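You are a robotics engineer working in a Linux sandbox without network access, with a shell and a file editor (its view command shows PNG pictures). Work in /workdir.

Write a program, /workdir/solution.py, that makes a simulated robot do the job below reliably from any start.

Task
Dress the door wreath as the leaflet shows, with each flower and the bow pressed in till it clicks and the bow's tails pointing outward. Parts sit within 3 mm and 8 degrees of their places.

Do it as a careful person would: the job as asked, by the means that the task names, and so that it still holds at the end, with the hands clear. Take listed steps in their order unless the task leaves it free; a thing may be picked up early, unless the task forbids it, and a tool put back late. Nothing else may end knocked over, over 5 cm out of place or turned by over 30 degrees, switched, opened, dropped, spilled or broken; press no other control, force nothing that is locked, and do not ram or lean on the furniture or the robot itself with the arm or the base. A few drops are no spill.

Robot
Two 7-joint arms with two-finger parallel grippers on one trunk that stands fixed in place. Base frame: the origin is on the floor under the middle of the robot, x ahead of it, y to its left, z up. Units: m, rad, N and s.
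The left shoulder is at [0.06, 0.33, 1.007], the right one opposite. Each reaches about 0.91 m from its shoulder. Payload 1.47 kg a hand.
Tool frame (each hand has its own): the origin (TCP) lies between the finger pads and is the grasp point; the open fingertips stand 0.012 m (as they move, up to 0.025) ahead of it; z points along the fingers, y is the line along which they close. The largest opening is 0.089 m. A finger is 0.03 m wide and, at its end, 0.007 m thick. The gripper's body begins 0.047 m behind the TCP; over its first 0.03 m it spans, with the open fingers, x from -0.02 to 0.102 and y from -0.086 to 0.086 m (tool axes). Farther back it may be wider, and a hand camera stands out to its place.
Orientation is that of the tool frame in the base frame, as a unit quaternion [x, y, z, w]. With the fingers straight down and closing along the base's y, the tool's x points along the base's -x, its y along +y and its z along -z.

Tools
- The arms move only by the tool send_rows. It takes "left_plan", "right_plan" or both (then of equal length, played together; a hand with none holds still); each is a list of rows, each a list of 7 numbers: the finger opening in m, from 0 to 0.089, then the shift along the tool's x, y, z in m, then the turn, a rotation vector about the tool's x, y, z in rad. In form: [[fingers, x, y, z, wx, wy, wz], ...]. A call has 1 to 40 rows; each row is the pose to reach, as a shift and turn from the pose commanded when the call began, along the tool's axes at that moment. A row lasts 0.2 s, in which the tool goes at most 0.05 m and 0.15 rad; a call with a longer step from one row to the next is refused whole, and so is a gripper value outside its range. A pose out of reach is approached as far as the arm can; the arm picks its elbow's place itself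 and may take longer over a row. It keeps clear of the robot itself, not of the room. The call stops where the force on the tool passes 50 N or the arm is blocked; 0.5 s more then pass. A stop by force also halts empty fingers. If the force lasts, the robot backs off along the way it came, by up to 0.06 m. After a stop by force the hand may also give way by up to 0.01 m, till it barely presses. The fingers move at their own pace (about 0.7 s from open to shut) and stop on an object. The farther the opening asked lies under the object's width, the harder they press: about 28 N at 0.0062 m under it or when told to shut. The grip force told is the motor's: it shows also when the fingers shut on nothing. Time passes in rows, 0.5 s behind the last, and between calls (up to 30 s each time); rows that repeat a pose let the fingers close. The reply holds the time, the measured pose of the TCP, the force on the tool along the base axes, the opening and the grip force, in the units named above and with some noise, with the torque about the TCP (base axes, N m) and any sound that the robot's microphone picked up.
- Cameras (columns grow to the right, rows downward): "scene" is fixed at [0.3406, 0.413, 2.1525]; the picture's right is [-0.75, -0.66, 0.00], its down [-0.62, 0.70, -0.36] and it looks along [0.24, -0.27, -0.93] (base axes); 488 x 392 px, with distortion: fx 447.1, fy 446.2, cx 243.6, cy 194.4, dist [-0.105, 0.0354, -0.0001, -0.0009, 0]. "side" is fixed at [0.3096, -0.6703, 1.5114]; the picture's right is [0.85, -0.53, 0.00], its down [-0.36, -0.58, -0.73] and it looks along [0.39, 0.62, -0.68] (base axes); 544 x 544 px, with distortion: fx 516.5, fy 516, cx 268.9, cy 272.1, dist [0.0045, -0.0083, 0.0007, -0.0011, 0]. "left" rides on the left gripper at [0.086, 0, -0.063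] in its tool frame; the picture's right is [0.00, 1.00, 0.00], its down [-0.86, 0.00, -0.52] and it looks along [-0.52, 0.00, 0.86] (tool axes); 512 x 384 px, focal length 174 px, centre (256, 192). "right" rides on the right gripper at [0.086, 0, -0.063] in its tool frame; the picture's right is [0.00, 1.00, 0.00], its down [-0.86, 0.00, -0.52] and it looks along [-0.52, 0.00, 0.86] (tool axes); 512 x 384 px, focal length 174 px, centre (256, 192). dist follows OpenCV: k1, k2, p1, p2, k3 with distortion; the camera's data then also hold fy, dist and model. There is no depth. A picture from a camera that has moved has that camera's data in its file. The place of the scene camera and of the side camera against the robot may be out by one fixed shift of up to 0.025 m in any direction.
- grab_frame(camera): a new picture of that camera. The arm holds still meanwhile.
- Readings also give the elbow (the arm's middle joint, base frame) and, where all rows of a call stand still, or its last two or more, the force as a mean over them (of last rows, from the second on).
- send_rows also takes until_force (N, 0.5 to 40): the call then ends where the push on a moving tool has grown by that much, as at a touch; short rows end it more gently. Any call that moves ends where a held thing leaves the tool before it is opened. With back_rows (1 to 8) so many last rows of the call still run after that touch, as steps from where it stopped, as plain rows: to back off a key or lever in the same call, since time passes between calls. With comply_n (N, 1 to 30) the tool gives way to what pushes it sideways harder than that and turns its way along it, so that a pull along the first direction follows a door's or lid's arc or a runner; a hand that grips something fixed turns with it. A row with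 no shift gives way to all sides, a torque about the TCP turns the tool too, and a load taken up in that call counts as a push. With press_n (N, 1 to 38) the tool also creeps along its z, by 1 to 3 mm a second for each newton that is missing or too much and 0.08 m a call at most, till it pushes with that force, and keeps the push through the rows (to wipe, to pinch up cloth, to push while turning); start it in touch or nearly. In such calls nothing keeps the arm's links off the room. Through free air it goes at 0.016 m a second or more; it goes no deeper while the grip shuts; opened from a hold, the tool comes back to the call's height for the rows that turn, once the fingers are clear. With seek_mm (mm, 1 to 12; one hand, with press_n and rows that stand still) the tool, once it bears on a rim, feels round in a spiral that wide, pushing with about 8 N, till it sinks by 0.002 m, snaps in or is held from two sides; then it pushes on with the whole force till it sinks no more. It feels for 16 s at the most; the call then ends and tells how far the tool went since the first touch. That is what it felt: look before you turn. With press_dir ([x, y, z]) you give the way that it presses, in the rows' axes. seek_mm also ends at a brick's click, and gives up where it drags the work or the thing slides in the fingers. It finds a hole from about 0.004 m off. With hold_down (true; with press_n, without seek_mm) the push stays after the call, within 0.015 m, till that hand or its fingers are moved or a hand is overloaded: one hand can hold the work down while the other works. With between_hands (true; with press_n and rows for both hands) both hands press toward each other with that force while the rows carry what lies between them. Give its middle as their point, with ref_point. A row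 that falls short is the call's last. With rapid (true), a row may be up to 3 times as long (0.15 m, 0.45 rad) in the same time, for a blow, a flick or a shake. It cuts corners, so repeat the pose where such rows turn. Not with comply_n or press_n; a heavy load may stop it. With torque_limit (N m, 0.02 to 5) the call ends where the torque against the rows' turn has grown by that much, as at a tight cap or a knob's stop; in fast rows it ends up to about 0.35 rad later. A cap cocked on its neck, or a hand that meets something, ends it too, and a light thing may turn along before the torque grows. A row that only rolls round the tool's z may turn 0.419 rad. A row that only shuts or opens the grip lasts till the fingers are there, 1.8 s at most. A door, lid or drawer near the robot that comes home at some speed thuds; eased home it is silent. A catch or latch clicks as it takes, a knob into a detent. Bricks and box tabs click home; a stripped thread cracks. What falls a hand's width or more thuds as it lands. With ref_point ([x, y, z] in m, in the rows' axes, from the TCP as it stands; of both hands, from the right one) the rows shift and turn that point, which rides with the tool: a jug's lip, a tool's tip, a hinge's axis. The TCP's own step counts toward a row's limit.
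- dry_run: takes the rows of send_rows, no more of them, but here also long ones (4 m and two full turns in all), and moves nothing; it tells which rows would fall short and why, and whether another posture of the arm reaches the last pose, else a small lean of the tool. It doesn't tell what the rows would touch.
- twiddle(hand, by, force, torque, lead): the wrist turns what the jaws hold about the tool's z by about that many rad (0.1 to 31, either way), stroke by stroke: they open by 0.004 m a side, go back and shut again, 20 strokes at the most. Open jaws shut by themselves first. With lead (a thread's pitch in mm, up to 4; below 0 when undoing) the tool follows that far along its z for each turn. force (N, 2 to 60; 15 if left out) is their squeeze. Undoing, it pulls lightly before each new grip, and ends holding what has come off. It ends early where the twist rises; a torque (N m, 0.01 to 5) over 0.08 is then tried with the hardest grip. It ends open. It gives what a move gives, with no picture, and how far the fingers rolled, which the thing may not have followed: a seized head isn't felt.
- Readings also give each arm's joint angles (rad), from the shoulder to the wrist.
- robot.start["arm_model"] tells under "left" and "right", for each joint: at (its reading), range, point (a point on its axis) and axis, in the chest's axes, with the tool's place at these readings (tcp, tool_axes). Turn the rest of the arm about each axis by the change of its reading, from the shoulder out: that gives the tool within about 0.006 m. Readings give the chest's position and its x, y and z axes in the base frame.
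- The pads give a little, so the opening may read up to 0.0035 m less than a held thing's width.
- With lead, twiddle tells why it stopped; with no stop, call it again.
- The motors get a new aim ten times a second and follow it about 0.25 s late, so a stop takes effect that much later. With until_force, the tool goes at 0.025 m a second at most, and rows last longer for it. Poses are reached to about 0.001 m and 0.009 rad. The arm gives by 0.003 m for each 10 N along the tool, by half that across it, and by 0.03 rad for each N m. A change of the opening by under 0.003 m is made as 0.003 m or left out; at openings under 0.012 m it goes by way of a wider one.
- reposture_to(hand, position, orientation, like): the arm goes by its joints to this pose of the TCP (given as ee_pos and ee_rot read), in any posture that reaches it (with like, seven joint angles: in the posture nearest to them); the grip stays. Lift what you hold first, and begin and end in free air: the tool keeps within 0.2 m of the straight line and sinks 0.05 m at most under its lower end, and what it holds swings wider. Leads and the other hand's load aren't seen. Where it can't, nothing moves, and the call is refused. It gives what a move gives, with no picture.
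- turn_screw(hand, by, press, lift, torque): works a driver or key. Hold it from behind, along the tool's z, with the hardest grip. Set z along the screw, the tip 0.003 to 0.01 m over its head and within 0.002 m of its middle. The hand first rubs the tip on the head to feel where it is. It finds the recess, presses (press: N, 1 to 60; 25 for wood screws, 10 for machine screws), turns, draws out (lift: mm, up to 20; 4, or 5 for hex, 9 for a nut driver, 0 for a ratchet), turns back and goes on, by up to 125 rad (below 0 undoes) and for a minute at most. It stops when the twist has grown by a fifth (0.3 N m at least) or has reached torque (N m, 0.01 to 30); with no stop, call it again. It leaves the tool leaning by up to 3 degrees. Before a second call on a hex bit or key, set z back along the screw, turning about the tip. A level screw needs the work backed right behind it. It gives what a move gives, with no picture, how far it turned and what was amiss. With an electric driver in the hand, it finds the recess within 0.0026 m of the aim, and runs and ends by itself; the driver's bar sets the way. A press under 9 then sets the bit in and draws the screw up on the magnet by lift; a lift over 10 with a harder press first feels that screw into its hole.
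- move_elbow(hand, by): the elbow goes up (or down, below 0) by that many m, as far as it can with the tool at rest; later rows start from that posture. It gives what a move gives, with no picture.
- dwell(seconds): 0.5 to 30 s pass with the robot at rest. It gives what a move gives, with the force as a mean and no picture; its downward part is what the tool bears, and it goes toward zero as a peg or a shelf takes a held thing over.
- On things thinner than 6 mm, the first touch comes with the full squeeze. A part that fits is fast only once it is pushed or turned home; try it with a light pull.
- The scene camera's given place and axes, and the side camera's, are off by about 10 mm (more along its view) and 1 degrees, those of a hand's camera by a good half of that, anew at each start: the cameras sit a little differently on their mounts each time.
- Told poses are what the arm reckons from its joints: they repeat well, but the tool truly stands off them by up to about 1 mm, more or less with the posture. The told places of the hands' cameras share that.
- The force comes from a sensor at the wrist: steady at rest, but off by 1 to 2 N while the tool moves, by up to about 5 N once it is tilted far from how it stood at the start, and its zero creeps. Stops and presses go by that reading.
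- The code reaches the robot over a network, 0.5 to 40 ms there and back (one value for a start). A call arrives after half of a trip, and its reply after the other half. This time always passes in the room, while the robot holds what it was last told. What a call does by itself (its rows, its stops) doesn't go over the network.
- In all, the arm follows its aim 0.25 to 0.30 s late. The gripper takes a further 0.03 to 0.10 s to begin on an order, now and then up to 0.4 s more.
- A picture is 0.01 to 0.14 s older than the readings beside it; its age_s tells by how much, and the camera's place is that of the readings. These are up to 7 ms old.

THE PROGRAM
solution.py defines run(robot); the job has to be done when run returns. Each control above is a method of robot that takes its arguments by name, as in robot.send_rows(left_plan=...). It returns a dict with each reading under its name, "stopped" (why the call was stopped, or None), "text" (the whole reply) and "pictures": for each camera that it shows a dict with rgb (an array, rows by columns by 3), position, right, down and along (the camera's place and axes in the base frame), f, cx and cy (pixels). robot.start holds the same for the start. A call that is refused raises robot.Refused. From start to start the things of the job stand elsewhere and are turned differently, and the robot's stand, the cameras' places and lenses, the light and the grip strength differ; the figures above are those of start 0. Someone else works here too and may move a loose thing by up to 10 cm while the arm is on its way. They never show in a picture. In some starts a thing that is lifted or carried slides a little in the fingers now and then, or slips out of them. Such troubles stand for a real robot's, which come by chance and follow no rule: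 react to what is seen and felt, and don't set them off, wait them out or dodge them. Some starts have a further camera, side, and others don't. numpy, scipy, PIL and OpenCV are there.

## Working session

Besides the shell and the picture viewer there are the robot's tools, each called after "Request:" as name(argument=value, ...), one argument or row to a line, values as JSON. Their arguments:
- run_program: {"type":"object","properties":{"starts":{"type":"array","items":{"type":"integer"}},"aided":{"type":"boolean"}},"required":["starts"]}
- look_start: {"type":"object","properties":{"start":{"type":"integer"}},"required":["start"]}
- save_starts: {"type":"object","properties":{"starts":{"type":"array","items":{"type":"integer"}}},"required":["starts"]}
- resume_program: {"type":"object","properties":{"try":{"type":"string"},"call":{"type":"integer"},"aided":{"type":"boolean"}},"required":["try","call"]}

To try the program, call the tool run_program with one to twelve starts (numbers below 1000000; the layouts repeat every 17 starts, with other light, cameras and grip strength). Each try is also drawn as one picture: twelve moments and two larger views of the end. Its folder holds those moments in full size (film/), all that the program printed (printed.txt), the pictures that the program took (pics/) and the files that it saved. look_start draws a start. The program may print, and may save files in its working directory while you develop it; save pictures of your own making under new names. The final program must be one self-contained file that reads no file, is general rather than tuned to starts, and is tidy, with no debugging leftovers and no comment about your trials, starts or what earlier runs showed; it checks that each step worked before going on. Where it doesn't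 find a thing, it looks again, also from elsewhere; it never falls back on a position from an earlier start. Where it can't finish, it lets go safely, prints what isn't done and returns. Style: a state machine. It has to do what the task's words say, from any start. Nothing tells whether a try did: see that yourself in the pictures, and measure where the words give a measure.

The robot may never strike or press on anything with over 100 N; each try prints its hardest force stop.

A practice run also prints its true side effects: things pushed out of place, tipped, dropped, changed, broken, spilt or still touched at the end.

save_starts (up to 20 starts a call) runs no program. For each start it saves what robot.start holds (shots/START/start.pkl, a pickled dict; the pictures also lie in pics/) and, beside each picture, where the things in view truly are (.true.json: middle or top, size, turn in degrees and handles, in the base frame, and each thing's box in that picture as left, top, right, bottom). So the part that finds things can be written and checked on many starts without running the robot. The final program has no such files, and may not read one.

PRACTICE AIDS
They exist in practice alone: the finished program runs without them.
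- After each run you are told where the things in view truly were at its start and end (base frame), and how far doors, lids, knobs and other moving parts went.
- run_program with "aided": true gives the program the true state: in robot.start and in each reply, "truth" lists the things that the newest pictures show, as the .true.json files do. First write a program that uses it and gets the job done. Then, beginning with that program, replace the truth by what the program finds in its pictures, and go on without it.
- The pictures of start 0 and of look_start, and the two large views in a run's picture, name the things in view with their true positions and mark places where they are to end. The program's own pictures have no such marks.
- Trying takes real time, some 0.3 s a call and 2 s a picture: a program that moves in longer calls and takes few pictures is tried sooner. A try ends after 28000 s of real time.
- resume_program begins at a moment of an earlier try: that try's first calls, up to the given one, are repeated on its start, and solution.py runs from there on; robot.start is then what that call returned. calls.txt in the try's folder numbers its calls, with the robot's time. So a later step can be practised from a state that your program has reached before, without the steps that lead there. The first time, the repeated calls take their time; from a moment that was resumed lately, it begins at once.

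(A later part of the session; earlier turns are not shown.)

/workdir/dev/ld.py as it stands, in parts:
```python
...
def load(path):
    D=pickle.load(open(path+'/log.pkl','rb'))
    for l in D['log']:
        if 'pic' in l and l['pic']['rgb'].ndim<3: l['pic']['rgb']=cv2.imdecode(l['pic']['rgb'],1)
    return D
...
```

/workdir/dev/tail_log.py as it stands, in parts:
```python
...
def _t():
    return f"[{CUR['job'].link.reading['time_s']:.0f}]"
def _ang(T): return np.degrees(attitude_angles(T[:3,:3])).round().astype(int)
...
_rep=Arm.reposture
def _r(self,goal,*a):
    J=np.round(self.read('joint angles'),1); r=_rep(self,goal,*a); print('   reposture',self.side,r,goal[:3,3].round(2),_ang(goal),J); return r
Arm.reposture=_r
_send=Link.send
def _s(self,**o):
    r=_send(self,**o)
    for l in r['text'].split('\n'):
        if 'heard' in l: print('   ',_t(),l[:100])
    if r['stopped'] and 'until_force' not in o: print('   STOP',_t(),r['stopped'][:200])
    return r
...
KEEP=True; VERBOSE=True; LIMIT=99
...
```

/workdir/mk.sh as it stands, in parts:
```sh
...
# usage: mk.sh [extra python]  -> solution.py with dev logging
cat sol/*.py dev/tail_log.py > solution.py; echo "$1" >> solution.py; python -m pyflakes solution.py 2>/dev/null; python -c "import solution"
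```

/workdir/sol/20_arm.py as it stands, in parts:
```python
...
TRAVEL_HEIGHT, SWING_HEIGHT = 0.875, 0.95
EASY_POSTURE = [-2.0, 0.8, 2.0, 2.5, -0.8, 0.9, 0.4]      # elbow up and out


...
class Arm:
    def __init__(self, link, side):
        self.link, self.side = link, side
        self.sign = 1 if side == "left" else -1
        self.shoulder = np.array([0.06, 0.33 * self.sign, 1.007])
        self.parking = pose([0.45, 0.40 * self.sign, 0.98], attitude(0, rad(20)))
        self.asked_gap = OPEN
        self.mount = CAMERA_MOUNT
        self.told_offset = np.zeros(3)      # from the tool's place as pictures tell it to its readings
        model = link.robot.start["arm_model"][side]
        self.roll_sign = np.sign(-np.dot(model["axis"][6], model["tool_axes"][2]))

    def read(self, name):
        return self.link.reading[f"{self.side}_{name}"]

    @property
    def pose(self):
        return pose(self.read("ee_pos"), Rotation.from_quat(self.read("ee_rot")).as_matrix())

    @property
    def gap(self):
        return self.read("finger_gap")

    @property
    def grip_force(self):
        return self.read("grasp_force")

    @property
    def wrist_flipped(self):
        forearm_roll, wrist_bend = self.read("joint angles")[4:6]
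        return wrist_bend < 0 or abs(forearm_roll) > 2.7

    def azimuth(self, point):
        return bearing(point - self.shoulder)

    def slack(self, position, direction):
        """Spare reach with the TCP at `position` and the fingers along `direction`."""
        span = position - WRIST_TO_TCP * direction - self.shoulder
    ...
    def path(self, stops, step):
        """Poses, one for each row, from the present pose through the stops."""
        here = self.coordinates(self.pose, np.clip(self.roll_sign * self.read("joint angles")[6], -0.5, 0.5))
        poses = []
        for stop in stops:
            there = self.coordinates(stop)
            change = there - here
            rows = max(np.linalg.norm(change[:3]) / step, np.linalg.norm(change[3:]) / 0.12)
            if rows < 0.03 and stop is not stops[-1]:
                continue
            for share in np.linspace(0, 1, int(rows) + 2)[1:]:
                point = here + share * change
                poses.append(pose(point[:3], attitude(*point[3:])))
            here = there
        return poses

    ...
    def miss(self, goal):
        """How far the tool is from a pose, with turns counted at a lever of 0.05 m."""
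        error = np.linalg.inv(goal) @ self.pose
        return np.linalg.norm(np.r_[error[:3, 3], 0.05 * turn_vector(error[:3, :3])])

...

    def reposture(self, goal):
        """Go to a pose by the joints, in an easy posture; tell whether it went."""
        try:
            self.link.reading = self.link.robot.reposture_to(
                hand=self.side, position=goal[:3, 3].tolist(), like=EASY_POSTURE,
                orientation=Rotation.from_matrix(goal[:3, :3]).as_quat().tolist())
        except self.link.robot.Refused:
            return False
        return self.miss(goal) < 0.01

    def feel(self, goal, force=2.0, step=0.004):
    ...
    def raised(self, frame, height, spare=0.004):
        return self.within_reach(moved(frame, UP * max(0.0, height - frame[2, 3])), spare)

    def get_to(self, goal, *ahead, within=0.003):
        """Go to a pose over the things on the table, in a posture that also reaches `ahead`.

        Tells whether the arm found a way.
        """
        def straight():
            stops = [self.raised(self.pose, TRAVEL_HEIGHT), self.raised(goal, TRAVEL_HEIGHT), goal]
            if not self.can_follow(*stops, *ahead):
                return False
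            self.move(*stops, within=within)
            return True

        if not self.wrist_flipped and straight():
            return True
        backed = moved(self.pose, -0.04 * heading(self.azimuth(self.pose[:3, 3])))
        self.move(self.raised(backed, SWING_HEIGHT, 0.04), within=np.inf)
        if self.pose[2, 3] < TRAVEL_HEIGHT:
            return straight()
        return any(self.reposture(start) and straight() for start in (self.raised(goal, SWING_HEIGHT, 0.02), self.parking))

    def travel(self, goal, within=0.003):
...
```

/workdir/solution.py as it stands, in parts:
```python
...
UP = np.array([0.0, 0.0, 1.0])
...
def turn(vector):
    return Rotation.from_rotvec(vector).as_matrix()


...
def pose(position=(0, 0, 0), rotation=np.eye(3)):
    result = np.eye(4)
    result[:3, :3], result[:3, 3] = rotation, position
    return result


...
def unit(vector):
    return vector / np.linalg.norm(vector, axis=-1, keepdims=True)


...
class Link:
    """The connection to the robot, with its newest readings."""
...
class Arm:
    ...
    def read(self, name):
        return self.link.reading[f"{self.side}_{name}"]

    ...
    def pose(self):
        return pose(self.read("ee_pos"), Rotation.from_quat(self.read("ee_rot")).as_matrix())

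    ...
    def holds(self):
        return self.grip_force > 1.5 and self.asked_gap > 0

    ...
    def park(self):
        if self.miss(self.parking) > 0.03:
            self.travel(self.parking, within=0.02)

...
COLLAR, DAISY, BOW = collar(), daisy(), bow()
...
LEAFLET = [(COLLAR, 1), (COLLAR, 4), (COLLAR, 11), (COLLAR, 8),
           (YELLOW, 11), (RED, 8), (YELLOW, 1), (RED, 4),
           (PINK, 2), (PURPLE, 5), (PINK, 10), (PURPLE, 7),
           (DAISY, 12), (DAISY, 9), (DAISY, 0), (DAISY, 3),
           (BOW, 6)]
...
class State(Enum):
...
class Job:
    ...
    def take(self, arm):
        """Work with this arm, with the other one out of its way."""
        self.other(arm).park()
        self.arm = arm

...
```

View /workdir/runs/017_start17/film.png

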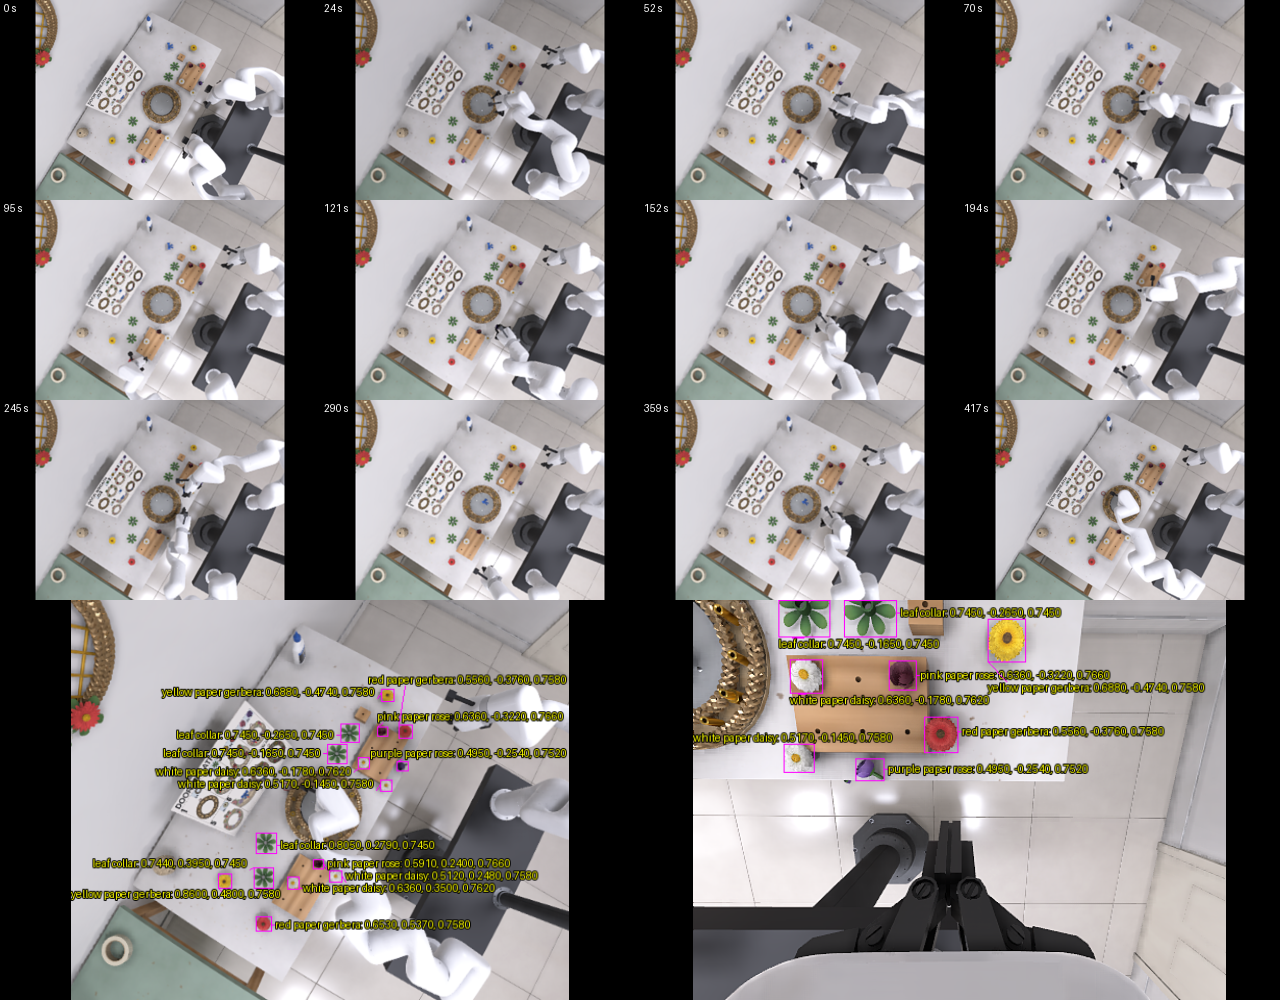

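```bash
cd /workdir && python dev/brief.py 016_start17; grep -n "\[3[0-9][0-9]\]\|\[2[0-9][0-9]\]\|\[1[0-9][0-9]\]" runs/016_start17/printed.txt | cut -c1-100 | head -40; sed -n 285,300p runs/017_start17/calls.txt
```

```text
# 016_start17
R 
[72] purple rose 5: f.89t62 g7 h.67 R! R! R L.43 -o R f.86 snap 
[162] bow 6: f.92 y0.0 g10 h.39 R {measure: it is not clear how it sits in the fing} h.39 R {measure: it is not clear how it sits in the fing} h.39 R {measure: it is not clear how it sits in the fing} h.38 R {measure: it is not clear how it sits in the fing} STAGE T f.89t33 y0.4 g10 h.52 L.46 -XL.89 f.91 y-0.2 ALIGN g9 f.90 y-0.2 {press: it did not click} f.85 y0.0 f.90 y0.1 {press: it did not click} f.84 y-0.6 f.90 y-0.6 {press: it did not click} f.85 y0.1 f.90 y0.1 {press: it did not click} f.84 y-0.4 f.90 y-0.3 {press: it did not click} f.85 y-0.5 f.90 y-0.5 {press: it did not click} f.84 y0.1 f.90 y-0.0 {press: it did not click} f.85 y0.0 f.90 y0.1 {press: it did not click} f.85 y-0.0 f.
9:  [101] measure l
11:  [119] insert l
19:  [144] check l
22:  [154] press l
23:    [160] heard: snap
25:[162] == bow 6
26:  [162] inspect l
28:  [174] pick r
31:  [188] measure r
35:  [208] recover r
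36:  [209] measure r
40:  [229] recover r
41:  [230] measure r
45:  [250] recover r
46:  [251] measure r
50:  [270] recover r
51:  [272] measure r
52:  [272] stage r
54:  [284] inspect r
56:  [298] pick l
59:  [312] measure l
61:  [330] insert l
67:  [351] check l
69:  [358] align l
72:  [375] check l
74:  [385] press l
285 370.2 s send_rows
286 373.6 s send_rows
287 374.9 s send_rows
288 376.5 s send_rows
289 378.0 s send_rows
290 378.0 s dry_run
291 382.6 s send_rows
292 383.5 s send_rows
293 383.5 s grab_frame
294 383.6 s dry_run
295 385.5 s send_rows
296 385.5 s grab_frame
297 386.5 s dwell
298 386.5 s grab_frame
299 388.3 s send_rows
300 390.5 s send_rows
```

```bash
cd /workdir; cat dev/v12.py; cat dev/v13.py; cat dev/ld.py; cat dev/kin.py
```

```text
from off import *
from itertools import product
from scipy.optimize import least_squares
import os
def gather():
    C={}
    for r in sorted(glob.glob('/workdir/runs/01[236]_*')):
        D=load(r); arms=views(D); L=D['log']
        for h,i0 in (('left',0),('right',10)):
            a=arms[h]; LL=L[i0:i0+10]
            if any(l['side']!=h or l['tag']!='prepare' for l in LL): continue
            V=[l['view'] for l in LL]; rough=next(filter(None,map(s.find_wreath,V[2::-1]))); shots=V[3:]
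            a.told_offset=np.mean([l['tool'][:3,3]-l['view'].told[:3,3] for l in LL[3:]],0)
            G=[s.align_sockets(v,rough,np.arange(13),0.027,0.1,0.08) for v in shots]
            px=np.full((7,13,2),np.nan)
            for n,k in product(range(7),range(13)):
                ch=s.Chart(G[n].top(k),0.013,0.0004); m=s.socket_match(shots[n],ch); m[np.linalg.norm(ch.points-G[n].top(k),axis=-1)>0.005]=0; p=ch.point(s.summit(m)); q=shots[n].project(p)
                if m.max()>0.06 and s.apart(p,G[n].top(k))<0.004 and np.all(np.abs(q-shots[n].middle)<shots[n].middle-12): px[n,k]=q
            C[r[-11:],h]=dict(px=px,tools=[v.tool for v in shots],rough=(rough.centre,rough.angle),f=shots[0].focal,offs=[l['tool'][:3,3]-l['view'].told[:3,3] for l in LL[3:]],
               rot=[s.turn_vector(l['tool'][:3,:3].T@l['view'].told[:3,:3]) for l in LL[3:]])
    pickle.dump(C,open('/workdir/dev/v12.pkl','wb'))
if not os.path.exists('/workdir/dev/v12.pkl'): gather()
C=pickle.load(open('/workdir/dev/v12.pkl','rb'))
def solve(c,sp=None,sr=None,foc=False):
    px=c['px']; seen=np.isfinite(px[...,0])
    def err(x):
        M=s.CAMERA_MOUNT@s.pose(x[:3],s.turn(x[3:6])); W=s.Wreath(x[6:9],x[9],x[10]); P=W.top(np.arange(13)); E=[]
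        for n,T in enumerate(c['tools']):
            d=x[12+6*n:18+6*n] if sp else np.zeros(6)
            l=s.carry(np.linalg.inv(T@s.pose(d[:3],s.turn(d[3:]))@M),P); E.append(l[:,:2]/l[:,2:]*c['f']*(1+x[11])+[256,192])
        return np.r_[(np.array(E)-px)[seen].ravel(),x[:3]/0.04,x[3:6]/0.05,(x[10]-.12)/0.0005,x[11]/(0.1 if foc else 1e-4),(x[12:].reshape(-1,2,3)/np.array([sp or 1,sr or 1])[:,None]).ravel()*0.35]
    x=np.r_[np.zeros(6),c['rough'][0],c['rough'][1],.12,0,np.zeros(42 if sp else 0)]
    r=least_squares(err,x,loss='soft_l1',f_scale=0.5,x_scale=0.001); res=np.full(px.shape,np.nan); res[seen]=r.fun[:2*seen.sum()].reshape(-1,2)
    return r.x,res
if __name__=='__main__':
  for key,c in C.items():
    x,res=solve(c); m=np.linalg.norm(np.nanmedian(res,1),axis=1)
    print(key[0][-2:],key[1][0],np.isfinite(res[...,0]).sum(),'ang %.3f'%x[9],(x[6:9]*1000).round(1),'view offs',m.round(1),'med %.2f'%np.nanmedian(np.linalg.norm(res,axis=-1)),'offsd',(np.std(c['offs'],0).max()*1000).round(2),np.abs(c['rot']).max().round(4))
from off import *
from itertools import product
import collections
def one(view,tool,gap,kind,side):
    blade = [(0.011, 0), (0.0138, -0.0012), (0.015, -0.004), (0.015, -0.045)], 0.007
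    rib = [(0.003, -0.008), (0.009, -0.014), (0.009, -0.045)], 0.012
    tip = s.fingertip(gap); t0=tool
    fingers = [[(edge * x, side * (gap / 2 + y), tip + z) for x, z in profile for y in (0, thick) for edge in (1, -1)] for profile, thick in (blade, rib)]
    ends = list(product((-0.02, 0.02), (side*(gap/2-0.005), side*(gap / 2 + 0.016)), (tip + 0.004, tip - 0.014)))
    tot=np.zeros(2)
    for _ in range(4):
        window = s.Window(view, kind, np.array([0,side*gap/2,tip]), tool)
        light = np.minimum(window.rgb.max(-1) + 0.5 * window.seen.max(-1), 0.7)
        edges = (s.smoothed(light, 1.5) - light) * cv2.erode(np.float32(light > 0), np.ones((9, 9)))
        drawn = window.outline(fingers)
        pattern = (s.smoothed(drawn, 0.6) - s.smoothed(drawn, 1.5)) * window.outline([ends])
        down, right = s.summit(cv2.matchTemplate(edges, pattern[4:-4, 4:-4], cv2.TM_CCORR)) - 4
        tool = tool @ s.pose(0.9 * window.CELL * np.array([right, down, 0]) @ window.from_frame[:3, :3]); tot+=0.9*np.array([right,down])
    return tot,window,fingers
if __name__=='__main__':
  ims=[]
  for r in sorted(glob.glob('/workdir/runs/01[36]_*')):
    D=loadrun('runs/'+r.split('/')[-1]); L=D['log']
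    for h in D['cal']:
        out=''
        for name,sel in (('open',lambda l:l['gap']>0.088 and l['tag']=='prepare'),('pick',lambda l:l['tag']=='pick' and 0.04<l['gap']<0.075)):
            R=[]
            for l in [l for l in L if l['side']==h and sel(l)][:8]:
                v=l['view']; a,w,f=one(v,v.tool,l['gap'],s.COLLAR,1); b=one(v,v.tool,l['gap'],s.COLLAR,-1)[0]; R.append(np.r_[(a+b)/2,a-b])
                if name=='open' and len(R)==1 and len(ims)<6:
                    w.kind=s.Kind('',('green',),[(np.array(p),0) for p in f],0,0,0,0,[]); ims.append(overlay(w,np.eye(4),3))
            if R: out+=f' {name}{len(R)} {np.median(R,0).round(1)} sd{np.std(R,0).max().round(1)}'
        print(r[-2:],h[0],'ang %.3f'%D['cal'][h][3],out)
  wr('a',grid(ims,3))
import sys, pickle, glob, cv2, numpy as np
sys.path.insert(0,'/workdir/dev')
np.set_printoptions(precision=4, suppress=True, linewidth=170)
def load(path):
    D=pickle.load(open(path+'/log.pkl','rb'))
    for l in D['log']:
        if 'pic' in l and l['pic']['rgb'].ndim<3: l['pic']['rgb']=cv2.imdecode(l['pic']['rgb'],1)
    return D
def wr(name,rgb): cv2.imwrite('/workdir/v/'+name+'.png',np.ascontiguousarray(rgb[...,::-1]))
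def grid(ims,n):
    h=max(i.shape[0] for i in ims); w=max(i.shape[1] for i in ims)
    out=np.zeros((h*((len(ims)+n-1)//n),w*n,3),np.uint8)
    for k,i in enumerate(ims): out[k//n*h:k//n*h+i.shape[0],k%n*w:k%n*w+i.shape[1]]=i if i.ndim==3 else i[...,None]
    return out
import numpy as np
from scipy.spatial.transform import Rotation as R
def fk(m,q):
    T=np.eye(4); pts=[]; axs=[]
    for i in range(7):
        p=np.array(m['point'][i]); a=np.array(m['axis'][i]); a/=np.linalg.norm(a)
        pts.append(T[:3,:3]@p+T[:3,3]); axs.append(T[:3,:3]@a)
        Q=np.eye(4); Q[:3,:3]=R.from_rotvec(a*(q[i]-m['at'][i])).as_matrix(); Q[:3,3]=p-Q[:3,:3]@p; T=T@Q
    E=np.eye(4); E[:3,:3]=np.array(m['tool_axes']).T; E[:3,3]=m['tcp']
    E=T@E; E[2,3]+=1.007
    return E,np.array(pts)+[0,0,1.007],np.array(axs)
def swivel(m,q):
    E,P,A=fk(m,q); s,e,w=P[0],P[3],P[4]; d=(w-s)/np.linalg.norm(w-s); v=e-s; v-=d*(v@d); up=np.array([0,0,1.]); up-=d*d[2]; up/=np.linalg.norm(up)
    out=np.cross(up,d)*np.sign(s[1]); return np.degrees(np.arctan2(v@out,v@up))
```

```bash
cd /workdir && sed -n 105,150p runs/016_start25/printed.txt | cut -c1-200; grep -c . runs/016_start25/calls.txt; grep -n reposture runs/016_start25/calls.txt | head -30
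```

```text
  [532] recover r
  [533] measure r
   held #86 q[0.75, 0.75, 0.26] foot moved [-0.4 -0.   0. ] turned [ 0. -0. -0.] at [ 0.565 -0.096  0.874] tilt 15 | err [-0.6  0.2 -1.5] true tilt 14 yawerr -0.0
bow, measure: it is not clear how it sits in the fingers
  [551] recover r
  [552] measure r
   held #89 q[0.75, 0.75, 0.26] foot moved [ 0.3  0.1 -0.2] turned [-0.  1.  0.] at [ 0.566 -0.095  0.874] tilt 15 | err [-0.7  0.8 -1.8] true tilt 14 yawerr -0.0
bow, measure: it is not clear how it sits in the fingers
  [570] recover r
  [572] measure r
   held #92 q[0.74, 0.74, 0.26] foot moved [-0.3 -0.5  0.2] turned [ 1. -0. -0.] at [ 0.565 -0.095  0.874] tilt 14 | err [-0.8  0.3 -1.2] true tilt 14 yawerr 0.1
bow, measure: it is not clear how it sits in the fingers
  [590] recover r
  [591] measure r
  [591] stage r
   feel 2.0 True [20 25  0] left [-0.1 -0.1  2.3] dF [0.1 0.2 0.4] stopped in row 22 (right hand): the force on the tool changed by as much as was asked; the commanded pose now lies on the row's line,
  [603] inspect r
   fit #95 q0.82 at [ 0.651 -0.05   0.762] tilt 44 | err [-1.6  0.8 -1. ] true tilt 46 yawerr -0.9
  [611] pick r
   feel 2.0 False [19 40  0] left [-0.5  0.9 -0.1] dF [0.1 0.1 0.1] 
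   grip True w0.015 asked 0.0145 gap 0.017 f 9.4
  [624] measure r
   reposture right False [ 0.56 -0.11  0.95] [-70 -20   0] [ 1.2  0.5 -1.2  1.8 -2.1 -0.6  2.4]
   reposture right False [ 0.45 -0.4   0.98] [ 0 20  0] [ 1.2  0.5 -1.2  1.8 -2.1 -0.6  2.4]
bow, measure: the right arm cannot reach there
  [626] recover r
  [627] measure r
   reposture right False [ 0.56 -0.11  0.95] [-70 -20   0] [ 1.5  0.4 -1.4  1.9 -2.2 -0.6  2.5]
   reposture right False [ 0.45 -0.4   0.98] [ 0 20  0] [ 1.5  0.4 -1.4  1.9 -2.2 -0.6  2.5]
bow, measure: the right arm cannot reach there
  [628] recover r
  [630] measure r
   reposture right False [ 0.56 -0.11  0.95] [-70 -20   0] [ 1.8  0.4 -1.7  1.9 -2.4 -0.6  2.6]
   reposture right False [ 0.45 -0.4   0.98] [ 0 20  0] [ 1.8  0.4 -1.7  1.9 -2.4 -0.6  2.6]
bow, measure: the right arm cannot reach there
  [631] recover r
  [633] measure r
   reposture right False [ 0.56 -0.11  0.95] [-70 -20   0] [ 2.1  0.4 -2.1  2.  -2.4 -0.7  2.6]
   reposture right False [ 0.45 -0.4   0.98] [ 0 20  0] [ 2.1  0.4 -2.1  2.  -2.4 -0.7  2.6]
bow, measure: the right arm cannot reach there
  [634] recover r
  [636] measure r
  [636] stage r
   reposture right False [ 0.65 -0.07  0.95] [20 25  0] [ 2.3  0.5 -2.3  2.  -2.4 -0.9  2.5]
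   reposture right False [ 0.45 -0.4   0.98] [ 0 20  0] [ 2.3  0.5 -2.3  2.  -2.4 -0.9  2.5]
   reposture right False [ 0.65 -0.06  0.95] [10 25  0] [ 2.4  0.6 -2.5  2.2 -2.4 -0.9  2.5]
491
3:3 6.1 s reposture_to
8:8 14.8 s reposture_to
229:229 293.0 s reposture_to
```

```bash
cd /workdir && python - <<'EOF'
import pickle,numpy as np
S=pickle.load(open('shots/0/start.pkl','rb'))
for h in ('left','right'): print(S['arm_model'][h]['range'])
EOF
grep -h "reposture" runs/01[236]_*/printed.txt | grep -v "^ *$" | awk '{print $2,$3}' | sort | uniq -c; grep -h "reposture" runs/01[236]_*/printed.txt | grep False | grep -v "0.4   0.98" | awk '!s[$4$5$6$7$8$9$10]++' | cut -c1-120 | head -20;  grep -h "reposture" runs/01[236]_*/printed.txt | grep True | shuf -n 25 --random-source=shots/0/start.pkl | cut -c1-120
```

```text
[[-3.05433, 3.05433], [-2.02458, 2.05949], [-3.05433, 3.05433], [-0.05236, 3.15905], [-3.05433, 3.05433], [-1.65806, 3.10669], [-3.05433, 3.05433]]
[[-3.05433, 3.05433], [-2.02458, 2.05949], [-3.05433, 3.05433], [-0.05236, 3.15905], [-3.05433, 3.05433], [-1.65806, 3.10669], [-3.05433, 3.05433]]
      2 left False
     20 left True
     60 right False
     10 right True
   reposture right False [0.52 0.13 0.95] [70 61  0] [ 2.1  0.8 -2.5  2.6  0.8  1.  -0.8]
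   reposture left False [0.56 0.11 0.95] [-24  42   1] [-0.7 -0.5  0.8  2.6 -1.8 -0.5  1.7]
   reposture left False [0.45 0.4  0.98] [ 0 20  0] [-0.7 -0.5  0.8  2.6 -1.8 -0.5  1.7]
   reposture right False [ 0.56 -0.11  0.95] [-70 -20   0] [ 1.2  0.5 -1.2  1.8 -2.1 -0.6  2.4]
   reposture right False [ 0.65 -0.07  0.95] [20 25  0] [ 2.3  0.5 -2.3  2.  -2.4 -0.9  2.5]
   reposture right False [ 0.65 -0.06  0.95] [10 25  0] [ 2.4  0.6 -2.5  2.2 -2.4 -0.9  2.5]
   reposture right False [ 0.65 -0.07  0.95] [50 25  0] [ 2.5  0.7 -2.6  2.3 -2.4 -1.   2.4]
   reposture right False [ 0.64 -0.06  0.95] [-10  25  -5] [ 2.5  0.9 -2.7  2.4 -2.4 -1.   2.3]
   reposture right True [ 0.56 -0.11  0.95] [-70 -20   0] [-0.1  0.2  0.3  2.3 -0.9 -0.1  0.9]
   reposture left True [0.5  0.52 1.  ] [ 0 40  0] [ 1.  -0.8 -0.5  2.3 -0.3  1.6 -2.5]
   reposture left True [0.5  0.52 1.  ] [ 0 40  0] [ 0.7 -0.5 -0.2  2.2 -0.1  1.4 -2.7]
   reposture left True [0.45 0.4  0.98] [ 0 20  0] [-0.9  0.7  1.2  2.2 -1.9 -0.4  0.8]
   reposture right True [ 0.45 -0.4   0.98] [ 0 20  0] [ 0.5 -0.2 -0.   2.2 -0.   1.2 -2.6]
   reposture left True [0.5  0.52 1.  ] [ 0 40  0] [-0.6 -0.2  0.6  2.   0.1  1.2  3.1]
   reposture right True [ 0.45 -0.4   0.98] [ 0 20  0] [ 1.3 -0.7 -0.7  2.3 -0.4  1.4 -2.4]
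   reposture left True [0.5  0.52 1.  ] [ 0 40  0] [ 1.8 -0.5 -1.4  2.  -0.5  1.3 -2.5]
   reposture left True [0.5  0.52 1.  ] [ 0 40  0] [ 0.8 -0.8 -0.4  2.3 -0.3  1.6 -2.7]
   reposture right True [ 0.5  -0.52  1.  ] [ 0 40  0] [-0.3  0.1  0.7  2.3 -0.7 -0.   0.6]
   reposture left True [0.5  0.52 1.  ] [ 0 40  0] [ 1.6 -0.6 -1.1  2.2 -0.6  1.3 -2.4]
   reposture left True [0.56 0.11 0.95] [-14  42   1] [-0.7 -0.6  0.7  2.7 -1.8 -0.6  1.7]
   reposture left True [0.53 0.18 0.95] [-24  20   0] [-0.3 -0.2  0.6  2.6 -0.7  0.   0.8]
   reposture left True [0.54 0.17 0.95] [-18  20   0] [-1.7  0.8  2.1  2.3  2.2 -1.2 -2.4]
   reposture left True [0.5  0.52 1.  ] [ 0 40  0] [ 1.8 -0.5 -1.4  2.  -0.5  1.3 -2.5]
   reposture left True [0.45 0.4  0.98] [ 0 20  0] [-0.9  0.6  1.1  2.3 -1.8 -0.5  0.7]
   reposture right True [ 0.45 -0.4   0.98] [ 0 20  0] [ 0.8 -0.3 -0.3  2.1 -0.1  1.3 -2.6]
   reposture left True [0.5  0.52 1.  ] [ 0 40  0] [ 0.8 -0.8 -0.4  2.3 -0.3  1.6 -2.7]
   reposture left True [0.5  0.52 1.  ] [ 0 40  0] [ 1.2 -0.5 -0.8  2.2 -0.4  1.3 -2.6]
   reposture left True [0.56 0.11 0.95] [ 70 -20   0] [-0.9  0.1  1.1  2.4 -0.9 -0.1  0.7]
   reposture left True [0.5  0.52 1.  ] [ 0 40  0] [-0.6  0.2  0.8  1.8 -0.2  1.2 -2.8]
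   reposture left True [0.5  0.52 1.  ] [ 0 40  0] [ 0.7 -0.4 -0.2  2.3 -0.1  1.2 -2.7]
   reposture left True [0.45 0.4  0.98] [ 0 20  0] [-0.9  0.7  1.2  2.2 -1.9 -0.4  0.8]
   reposture right True [ 0.45 -0.4   0.98] [ 0 20  0] [ 1.3 -0.7 -0.7  2.2 -0.4  1.5 -2.4]
   reposture left True [0.45 0.4  0.98] [ 0 20  0] [-1.1  1.   1.4  2.5 -1.2 -0.  -0.1]
```

```bash
cd /workdir && cat > dev/e_flip.py <<'EOF'

np.set_printoptions(precision=2, suppress=True, linewidth=200)
def fk(m,q):
    T=np.eye(4)
    for i in range(7):
        p=np.array(m['point'][i]); a=np.array(m['axis'][i]); a/=np.linalg.norm(a)
        Q=np.eye(4); Q[:3,:3]=turn(a*(q[i]-m['at'][i])); Q[:3,3]=p-Q[:3,:3]@p; T=T@Q
    E=np.eye(4); E[:3,:3]=np.array(m['tool_axes']).T; E[:3,3]=m['tcp']
    E=T@E; E[2,3]+=1.007
    return E
def run(robot):
    link=Link(robot); L,Rr=Arm(link,'left'),Arm(link,'right'); L.park(); Rr.park()
    def rp(arm,goal,like):
        try:
            o=dict(like=[float(x) for x in like]) if like is not None else {}
            link.reading=robot.reposture_to(hand=arm.side,position=goal[:3,3].tolist(),orientation=Rotation.from_matrix(goal[:3,:3]).as_quat().tolist(),**o)
            return 'ok %s %s'%(np.array(arm.read('joint angles')),link.reading['stopped'] or '')
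        except robot.Refused as e: return 'NO '+str(e)[:260]
    LIKES=[[-2.0,0.8,2.0,2.5,-0.8,0.9,0.4],[1.14,-0.8,-1.14,2.5,-0.8,0.9,0.4],[0,0,0,2.3,0,0.8,0],None]
    for arm,J in ((Rr,[1.2,.5,-1.2,1.8,-2.1,-.6,2.4]),(Rr,[2.3,.5,-2.3,2.,-2.4,-.9,2.5]),(L,[-0.7,-0.5,0.8,2.6,-1.8,-0.5,1.7]),(Rr,[2.1,0.8,-2.5,2.6,0.8,1.,-0.8])):
        m=robot.start['arm_model'][arm.side]; J=np.array(J); print('==',arm.side,J,fk(m,J)[:3,3])
        for like in LIKES:
            now=np.array(arm.read('joint angles'))
            if np.abs(now-J).max()>0.3:
                for s_ in np.linspace(0,1,5)[1:]:
                    q=now+s_*(J-now); G=fk(m,q); G[2,3]=max(G[2,3],0.95); r=rp(arm,G,q)
                print(' at',r[:100],arm.pose[:3,3])
            print('  ',like,rp(arm,arm.parking,like))
        arm.park()
EOF
cat sol/*.py dev/e_flip.py > solution.py; python -c "import solution"
```

```text
(no output)
```

Request:
run_program(
  starts=[25],
)

```text
start 25: the program ran to its end; ended at 177 s after 90 calls; force stops 0; side effects: none; picture: runs/018_start25/film.png
truly, at the start (base frame, m): leaf collar middle [0.873, 0.304, 0.745], turned 131.0 degrees; leaf collar middle [0.733, 0.185, 0.745], turned -168.0 degrees; leaf collar middle [0.729, -0.289, 0.745], turned -11.0 degrees; leaf collar middle [0.86, -0.461, 0.745], turned 134.0 degrees; blue ribbon bow middle [0.747, -0.548, 0.759], turned 85.0 degrees; purple paper rose middle [0.636, -0.223, 0.752], turned 63.0 degrees; red paper gerbera middle [0.497, 0.319, 0.758], turned 148.0 degrees; white paper daisy middle [0.731, 0.395, 0.758], turned -74.0 degrees; pink paper rose middle [0.847, -0.288, 0.752], turned -163.0 degrees; yellow paper gerbera middle [0.509, -0.44, 0.754], turned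 57.0 degrees; white paper daisy middle [0.702, 0.297, 0.758], turned 87.0 degrees; white paper daisy middle [0.715, -0.376, 0.758], turned -17.0 degrees; yellow paper gerbera middle [0.601, 0.408, 0.758], turned 79.0 degrees; pink paper rose middle [0.555, 0.23, 0.766], turned -87.0 degrees; white paper daisy middle [0.56, -0.278, 0.762], turned -90.0 degrees; red paper gerbera middle [0.631, -0.527, 0.758], turned -113.0 degrees
truly, at the end (base frame, m): leaf collar middle [0.873, 0.304, 0.745], turned 131.0 degrees; leaf collar middle [0.733, 0.185, 0.745], turned -168.0 degrees; leaf collar middle [0.729, -0.289, 0.745], turned -11.0 degrees; leaf collar middle [0.86, -0.461, 0.745], turned 134.0 degrees; blue ribbon bow middle [0.747, -0.548, 0.759], turned 85.0 degrees; purple paper rose middle [0.636, -0.223, 0.752], turned 63.0 degrees; red paper gerbera middle [0.497, 0.319, 0.758], turned 148.0 degrees; white paper daisy middle [0.731, 0.395, 0.758], turned -74.0 degrees; pink paper rose middle [0.847, -0.288, 0.752], turned -163.0 degrees; yellow paper gerbera middle [0.509, -0.44, 0.754], turned 57.0 degrees; white paper daisy middle [0.702, 0.297, 0.758], turned 87.0 degrees; white paper daisy middle [0.715, -0.376, 0.758], turned -17.0 degrees; yellow paper gerbera middle [0.601, 0.408, 0.758], turned 79.0 degrees; pink paper rose middle [0.555, 0.23, 0.766], turned -87.0 degrees; white paper daisy middle [0.56, -0.278, 0.762], turned -90.0 degrees; red paper gerbera middle [0.631, -0.527, 0.758], turned -113.0 degrees
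, 2.5, -0.8, 0.9, 0.4] ok [-2.24  0.91  2.2   2.53 -0.88  1.01  0.47] 
 at ok [ 1.22  0.52 -1.23  1.8  -2.08 -0.61  2.38]  [ 0.61 -0.13  0.97]
   [1.14, -0.8, -1.14, 2.5, -0.8, 0.9, 0.4] ok [ 0.84 -0.85 -0.91  2.54 -0.81  0.96  0.42] 
 at ok [ 1.21  0.51 -1.23  1.82 -2.05 -0.61  2.36]  [ 0.61 -0.13  0.97]
   [0, 0, 0, 2.3, 0, 0.8, 0] ok [-0.24 -0.5   0.03  2.59  0.13  0.71 -0.3 ] 
 at ok [ 1.22  0.52 -1.23  1.81 -2.06 -0.61  2.37]  [ 0.61 -0.13  0.97]
   None ok [ 1.35  0.31 -1.86  2.06 -2.56 -0.92  2.37] 
== right [ 2.3  0.5 -2.3  2.  -2.4 -0.9  2.5] [ 0.45 -0.15  1.1 ]
 at ok [ 2.2   0.57 -2.27  2.02 -2.29 -0.95  2.4 ]  [ 0.45 -0.15  1.1 ]
   [-2.0, 0.8, 2.0, 2.5, -0.8, 0.9, 0.4] ok [-2.23  0.91  2.2   2.53 -0.88  1.02  0.47] 
 at ok [ 2.19  0.56 -2.27  2.02 -2.29 -0.95  2.41]  [ 0.45 -0.15  1.1 ]
   [1.14, -0.8, -1.14, 2.5, -0.8, 0.9, 0.4] ok [ 0.83 -0.84 -0.91  2.54 -0.8   0.95  0.41] 
 at ok [ 2.2   0.57 -2.27  2.02 -2.29 -0.95  2.41]  [ 0.45 -0.15  1.1 ]
   [0, 0, 0, 2.3, 0, 0.8, 0] ok [-0.23 -0.5   0.03  2.59  0.13  0.71 -0.29] 
 at ok [ 2.19  0.57 -2.27  2.02 -2.29 -0.95  2.4 ]  [ 0.45 -0.15  1.1 ]
   None ok [ 1.35 -1.51 -0.98  2.47 -1.3   1.62  0.73] 
== left [-0.7 -0.5  0.8  2.6 -1.8 -0.5  1.7] [0.43 0.15 0.94]
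 at ok [-0.71 -0.52  0.8   2.57 -1.85 -0.53  1.76]  [0.43 0.15 0.95]
   [-2.0, 0.8, 2.0, 2.5, -0.8, 0.9, 0.4] ok [-2.24  0.9   2.2   2.52 -0.87  1.02  0.46] 
 at ok [-0.71 -0.52  0.79  2.58 -1.83 -0.53  1.73]  [0.43 0.15 0.95]
   [1.14, -0.8, -1.14, 2.5, -0.8, 0.9, 0.4] ok [ 0.84 -0.84 -0.91  2.53 -0.8   0.96  0.41] 
 at ok [-0.7  -0.52  0.79  2.58 -1.83 -0.52  1.74]  [0.43 0.15 0.95]
   [0, 0, 0, 2.3, 0, 0.8, 0] ok [-0.23 -0.5   0.03  2.59  0.12  0.71 -0.29] 
 at ok [-0.7  -0.52  0.8   2.58 -1.84 -0.52  1.75]  [0.43 0.15 0.95]
   None ok [ 0.38 -0.59 -0.55  2.58 -0.36  0.75  0.08] 
== right [ 2.1  0.8 -2.5  2.6  0.8  1.  -0.8] [ 0.42 -0.41  0.99]
 at ok [ 2.05  0.83 -2.46  2.6   0.84  1.03 -0.83]  [ 0.42 -0.41  0.99]
   [-2.0, 0.8, 2.0, 2.5, -0.8, 0.9, 0.4] ok [-2.23  0.91  2.2   2.52 -0.88  1.02  0.47] 
 at ok [ 2.05  0.83 -2.47  2.6   0.84  1.03 -0.83]  [ 0.42 -0.41  0.99]
   [1.14, -0.8, -1.14, 2.5, -0.8, 0.9, 0.4] ok [ 0.83 -0.84 -0.9   2.53 -0.8   0.96  0.41] 
 at ok [ 2.05  0.83 -2.47  2.6   0.83  1.03 -0.82]  [ 0.42 -0.41  0.99]
   [0, 0, 0, 2.3, 0, 0.8, 0] ok [-0.23 -0.5   0.03  2.59  0.13  0.71 -0.3 ] 
 at ok [ 2.05  0.83 -2.47  2.59  0.84  1.03 -0.83]  [ 0.42 -0.41  0.99]
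   None ok [ 1.97  0.76 -2.31  2.52  0.84  0.99 -0.83]
```

```bash
cd /workdir && python - <<'EOF'
s=open('dev/e_flip.py').read()
s=s.replace("def run(robot):\n    link=Link(robot); L,Rr=Arm(link,'left'),Arm(link,'right'); L.park(); Rr.park()\n","def flips(job):\n    link=job.link; robot=link.robot; L,Rr=job.arms; job.arm.park(); Rr=L=job.arm\n")
s=s.replace("        arm.park()\n","        arm.park(); print('holds',arm.holds(),arm.gap)\n    return State.END\n")
s+='''
Job.measure=flips
LEAFLET[:]=[(BOW,6)]
def run(robot): Job(robot).run(); print(' '*1500)
'''
open('dev/e_flip2.py','w').write(s)
EOF
cat sol/*.py dev/e_flip2.py > solution.py; python -c "import solution"
```

```text
(no output)
```

Request:
run_program(
  starts=[25],
  aided=true,
)

```text
start 25: the program ran to its end; ended at 150 s after 150 calls; force stops 0; side effects: dw bow is still touched; picture: runs/019_start25/film.png
truly, at the start (base frame, m): leaf collar middle [0.873, 0.304, 0.745], turned 131.0 degrees; leaf collar middle [0.733, 0.185, 0.745], turned -168.0 degrees; leaf collar middle [0.729, -0.289, 0.745], turned -11.0 degrees; leaf collar middle [0.86, -0.461, 0.745], turned 134.0 degrees; blue ribbon bow middle [0.747, -0.548, 0.759], turned 85.0 degrees; purple paper rose middle [0.636, -0.223, 0.752], turned 63.0 degrees; red paper gerbera middle [0.497, 0.319, 0.758], turned 148.0 degrees; white paper daisy middle [0.731, 0.395, 0.758], turned -74.0 degrees; pink paper rose middle [0.847, -0.288, 0.752], turned -163.0 degrees; yellow paper gerbera middle [0.509, -0.44, 0.754], turned 57.0 degrees; white paper daisy middle [0.702, 0.297, 0.758], turned 87.0 degrees; white paper daisy middle [0.715, -0.376, 0.758], turned -17.0 degrees; yellow paper gerbera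 middle [0.601, 0.408, 0.758], turned 79.0 degrees; pink paper rose middle [0.555, 0.23, 0.766], turned -87.0 degrees; white paper daisy middle [0.56, -0.278, 0.762], turned -90.0 degrees; red paper gerbera middle [0.631, -0.527, 0.758], turned -113.0 degrees
truly, at the end (base frame, m): leaf collar middle [0.873, 0.304, 0.745], turned 131.0 degrees; leaf collar middle [0.733, 0.185, 0.745], turned -168.0 degrees; leaf collar middle [0.729, -0.289, 0.745], turned -11.0 degrees; leaf collar middle [0.86, -0.461, 0.745], turned 134.0 degrees; blue ribbon bow middle [0.46, -0.389, 0.948], turned -179.0 degrees; purple paper rose middle [0.636, -0.223, 0.752], turned 63.0 degrees; red paper gerbera middle [0.497, 0.319, 0.758], turned 148.0 degrees; white paper daisy middle [0.731, 0.395, 0.758], turned -74.0 degrees; pink paper rose middle [0.847, -0.288, 0.752], turned -163.0 degrees; yellow paper gerbera middle [0.509, -0.44, 0.754], turned 57.0 degrees; white paper daisy middle [0.702, 0.297, 0.758], turned 87.0 degrees; white paper daisy middle [0.715, -0.376, 0.758], turned -17.0 degrees; yellow paper gerbera middle [0.601, 0.408, 0.758], turned 79.0 degrees; pink paper rose middle [0.555, 0.23, 0.766], turned -87.0 degrees; white paper daisy middle [0.56, -0.278, 0.762], turned -90.0 degrees; red paper gerbera middle [0.631, -0.527, 0.758], turned -113.0 degrees
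0.71 -0.52  0.8   2.58 -1.84 -0.52  1.75]  [ 0.43 -0.15  0.95]
   [-2.0, 0.8, 2.0, 2.5, -0.8, 0.9, 0.4] NO it found no way there; nothing moved
   [1.14, -0.8, -1.14, 2.5, -0.8, 0.9, 0.4] NO it found no way there; nothing moved
   [0, 0, 0, 2.3, 0, 0.8, 0] NO it found no way there; nothing moved
   None ok [-1.67 -0.21  1.25  2.05 -2.7  -0.87  2.51] 
holds True 0.017
== right [ 2.1  0.8 -2.5  2.6  0.8  1.  -0.8] [ 0.42 -0.41  0.99]
 at NO it found no way there; nothing moved [ 0.59 -0.39  1.  ]
   [-2.0, 0.8, 2.0, 2.5, -0.8, 0.9, 0.4] NO it found no way there; nothing moved
 at NO it found no way there; nothing moved [ 0.59 -0.39  1.  ]
   [1.14, -0.8, -1.14, 2.5, -0.8, 0.9, 0.4] NO it found no way there; nothing moved
 at NO it found no way there; nothing moved [ 0.59 -0.39  1.  ]
   [0, 0, 0, 2.3, 0, 0.8, 0] NO it found no way there; nothing moved
 at NO it found no way there; nothing moved [ 0.59 -0.39  1.  ]
   None ok [-2.17 -1.03  1.17  2.17 -1.9  -1.47  1.81] 
holds True 0.017
```

```bash
cd /workdir && cat runs/019_start25/printed.txt | cut -c1-330 | head -50
```

```text
== right [ 1.2  0.5 -1.2  1.8 -2.1 -0.6  2.4] [ 0.61 -0.13  0.97]
 at NO it found no way there; nothing moved [ 0.69 -0.22  1.03]
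   [-2.0, 0.8, 2.0, 2.5, -0.8, 0.9, 0.4] ok [-2.24  0.9   2.2   2.52 -0.86  1.01  0.45] 
 at NO it found no way there; nothing moved [ 0.56 -0.27  0.95]
   [1.14, -0.8, -1.14, 2.5, -0.8, 0.9, 0.4] NO it found no way there; nothing moved
 at NO it found no way there; nothing moved [ 0.66 -0.2   0.95]
   [0, 0, 0, 2.3, 0, 0.8, 0] ok [-0.24 -0.5   0.03  2.59  0.13  0.71 -0.29] 
 at ok [ 1.21  0.51 -1.22  1.8  -2.07 -0.61  2.38]  [ 0.61 -0.13  0.97]
   None ok [ 1.36  0.31 -1.86  2.06 -2.56 -0.92  2.37] 
holds True 0.017
== right [ 2.3  0.5 -2.3  2.  -2.4 -0.9  2.5] [ 0.45 -0.15  1.1 ]
 at ok [ 2.19  0.57 -2.27  2.02 -2.29 -0.95  2.41]  [ 0.45 -0.15  1.1 ]
   [-2.0, 0.8, 2.0, 2.5, -0.8, 0.9, 0.4] NO it found no way there; nothing moved
   [1.14, -0.8, -1.14, 2.5, -0.8, 0.9, 0.4] NO it found no way there; nothing moved
   [0, 0, 0, 2.3, 0, 0.8, 0] NO it found no way there; nothing moved
   None ok [ 1.45  0.24 -1.89  2.06 -2.66 -0.88  2.47] 
holds True 0.017
== right [-0.7 -0.5  0.8  2.6 -1.8 -0.5  1.7] [ 0.43 -0.15  0.94]
 at ok [-0.71 -0.52  0.8   2.58 -1.84 -0.52  1.75]  [ 0.43 -0.15  0.95]
   [-2.0, 0.8, 2.0, 2.5, -0.8, 0.9, 0.4] NO it found no way there; nothing moved
   [1.14, -0.8, -1.14, 2.5, -0.8, 0.9, 0.4] NO it found no way there; nothing moved
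   [0, 0, 0, 2.3, 0, 0.8, 0] NO it found no way there; nothing moved
   None ok [-1.67 -0.21  1.25  2.05 -2.7  -0.87  2.51] 
holds True 0.017
== right [ 2.1  0.8 -2.5  2.6  0.8  1.  -0.8] [ 0.42 -0.41  0.99]
 at NO it found no way there; nothing moved [ 0.59 -0.39  1.  ]
   [-2.0, 0.8, 2.0, 2.5, -0.8, 0.9, 0.4] NO it found no way there; nothing moved
 at NO it found no way there; nothing moved [ 0.59 -0.39  1.  ]
   [1.14, -0.8, -1.14, 2.5, -0.8, 0.9, 0.4] NO it found no way there; nothing moved
 at NO it found no way there; nothing moved [ 0.59 -0.39  1.  ]
   [0, 0, 0, 2.3, 0, 0.8, 0] NO it found no way there; nothing moved
 at NO it found no way there; nothing moved [ 0.59 -0.39  1.  ]
   None ok [-2.17 -1.03  1.17  2.17 -1.9  -1.47  1.81] 
holds True 0.017
                                                                                                                                                                                                                                                                                                                                          
```

```bash
cd /workdir && python - <<'EOF'
p='sol/20_arm.py'; s=open(p).read()
s=s.replace('''EASY_POSTURE = [-2.0, 0.8, 2.0, 2.5, -0.8, 0.9, 0.4]      # elbow up and out
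''','''# Joint angles with the elbow up and out; the shoulder can do this in two ways.
EASY_POSTURES = np.array([[-2.24, 0.9, 2.2, 2.53, -0.87, 1.0, 0.46], [0.84, -0.85, -0.91, 2.53, -0.8, 0.96, 0.41]])
''')
s=s.replace('''        model = link.robot.start["arm_model"][side]
        self.roll_sign = np.sign(-np.dot(model["axis"][6], model["tool_axes"][2]))
''','''        self.model = {name: np.array(value) for name, value in link.robot.start["arm_model"][side].items()}
        self.roll_sign = np.sign(-self.model["axis"][6] @ self.model["tool_axes"][2])
''')
s=s.replace('''    @property
    def wrist_flipped(self):
        forearm_roll, wrist_bend = self.read("joint angles")[4:6]
        return wrist_bend < 0 or abs(forearm_roll) > 2.7
''','''    @property
    def joints(self):
        return np.array(self.read("joint angles"))

    @property
    def wrist_flipped(self):
        forearm_roll, wrist_bend = self.joints[4:6]
        return wrist_bend < 0 or abs(forearm_roll) > 2.7

    def pose_at(self, joints):
        frame, model = pose(self.shoulder[2] * UP), self.model
        for point, axis, angle in zip(model["point"], model["axis"], joints - model["at"]):
            frame = frame @ pose(point, turn(angle * unit(axis))) @ pose(-point)
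        return frame @ pose(model["tcp"], model["tool_axes"].T)
''')
s=s.replace('self.roll_sign * self.read("joint angles")[6]','self.roll_sign * self.joints[6]')
s=s.replace('''    def reposture(self, goal):
        """Go to a pose by the joints, in an easy posture; tell whether it went."""
        try:
            self.link.reading = self.link.robot.reposture_to(
                hand=self.side, position=goal[:3, 3].tolist(), like=EASY_POSTURE,
                orientation=Rotation.from_matrix(goal[:3, :3]).as_quat().tolist())
        except self.link.robot.Refused:
            return False
        return self.miss(goal) < 0.01
''','''    def reposture(self, goal, like):
        """Go to a pose by the joints, in a posture like the one given; tell whether it went."""
        try:
            self.link.reading = self.link.robot.reposture_to(
                hand=self.side, position=goal[:3, 3].tolist(), like=like.tolist(),
                orientation=Rotation.from_matrix(goal[:3, :3]).as_quat().tolist())
        except self.link.robot.Refused:
            return False
        return self.miss(goal) < 0.01

    def unwind(self):
        """Go to an easy posture in small steps of the joints, which a loaded hand can also take."""
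        easy = min(EASY_POSTURES, key=lambda posture: np.abs(posture - self.joints).sum())
        for joints in np.linspace(self.joints, easy, int(np.abs(easy - self.joints).max() / 0.3) + 2)[1:]:
            self.reposture(self.raised(self.pose_at(joints), SWING_HEIGHT, -np.inf), joints)
''')
s=s.replace('''        if self.pose[2, 3] < TRAVEL_HEIGHT:
            return straight()
        return any(self.reposture(start) and straight() for start in (self.raised(goal, SWING_HEIGHT, 0.02), self.parking))
''','''        if self.pose[2, 3] > TRAVEL_HEIGHT:
            if self.reposture(self.raised(goal, SWING_HEIGHT, 0.02), EASY_POSTURES[0]) and straight():
                return True
            self.unwind()
        return straight()
''')
open(p,'w').write(s)
p='dev/tail_log.py'; s=open(p).read()
s=s.replace("""    J=np.round(self.read('joint angles'),1); r=_rep(self,goal,*a); print('   reposture',self.side,r,goal[:3,3].round(2),_ang(goal),J); return r
""","""    J=np.round(self.read('joint angles'),1); r=_rep(self,goal,*a)
    if not r or np.allclose(a[0],EASY_POSTURES[0]): print('   reposture',self.side,r,goal[:3,3].round(2),_ang(goal),J)
    return r
_unw=Arm.unwind
def _u(self):
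    J=self.joints.round(1); _unw(self); print('   unwind',self.side,J,self.joints.round(1))
Arm.unwind=_u
""")
open(p,'w').write(s)
open('dev/e_flip3.py','w').write('''
def flips(job):
    arm=job.arm; arm.park()
    for J in ([1.2,.5,-1.2,1.8,-2.1,-.6,2.4],[2.3,.5,-2.3,2.,-2.4,-.9,2.5],[-0.7,-0.5,0.8,2.6,-1.8,-0.5,1.7],[2.1,0.8,-2.5,2.6,0.8,1.,-0.8],[-1.7,0.8,2.1,2.3,2.2,-1.2,-2.4],[-0.9,0.7,1.2,2.2,-1.9,-0.4,0.8]):
        J=np.array(J); print('==',J,_t())
        for q in np.linspace(arm.joints,J,14)[1:]: arm.reposture(arm.raised(arm.pose_at(q),SWING_HEIGHT,-np.inf),q)
        print(_t()); arm.unwind(); print(_t(),arm.holds(),arm.pose[:3,3])
    job.step.held=None
    return State.END
Job.measure=flips
LEAFLET[:]=[(BOW,6)]; KEEP=False
''')
EOF
python - <<'EOF'
import pickle
S=pickle.load(open('/workdir/shots/0/start.pkl','rb')); print({k:type(v) for k,v in S['arm_model']['left'].items()})
EOF
cd /workdir; cat sol/*.py dev/tail_log.py dev/e_flip3.py > solution.py; python -m pyflakes solution.py; python -c "import solution"
```

```text
{'at': <class 'list'>, 'range': <class 'list'>, 'point': <class 'list'>, 'axis': <class 'list'>, 'slides': <class 'list'>, 'tcp': <class 'list'>, 'tool_axes': <class 'list'>}
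python3.13: No module named pyflakes
```

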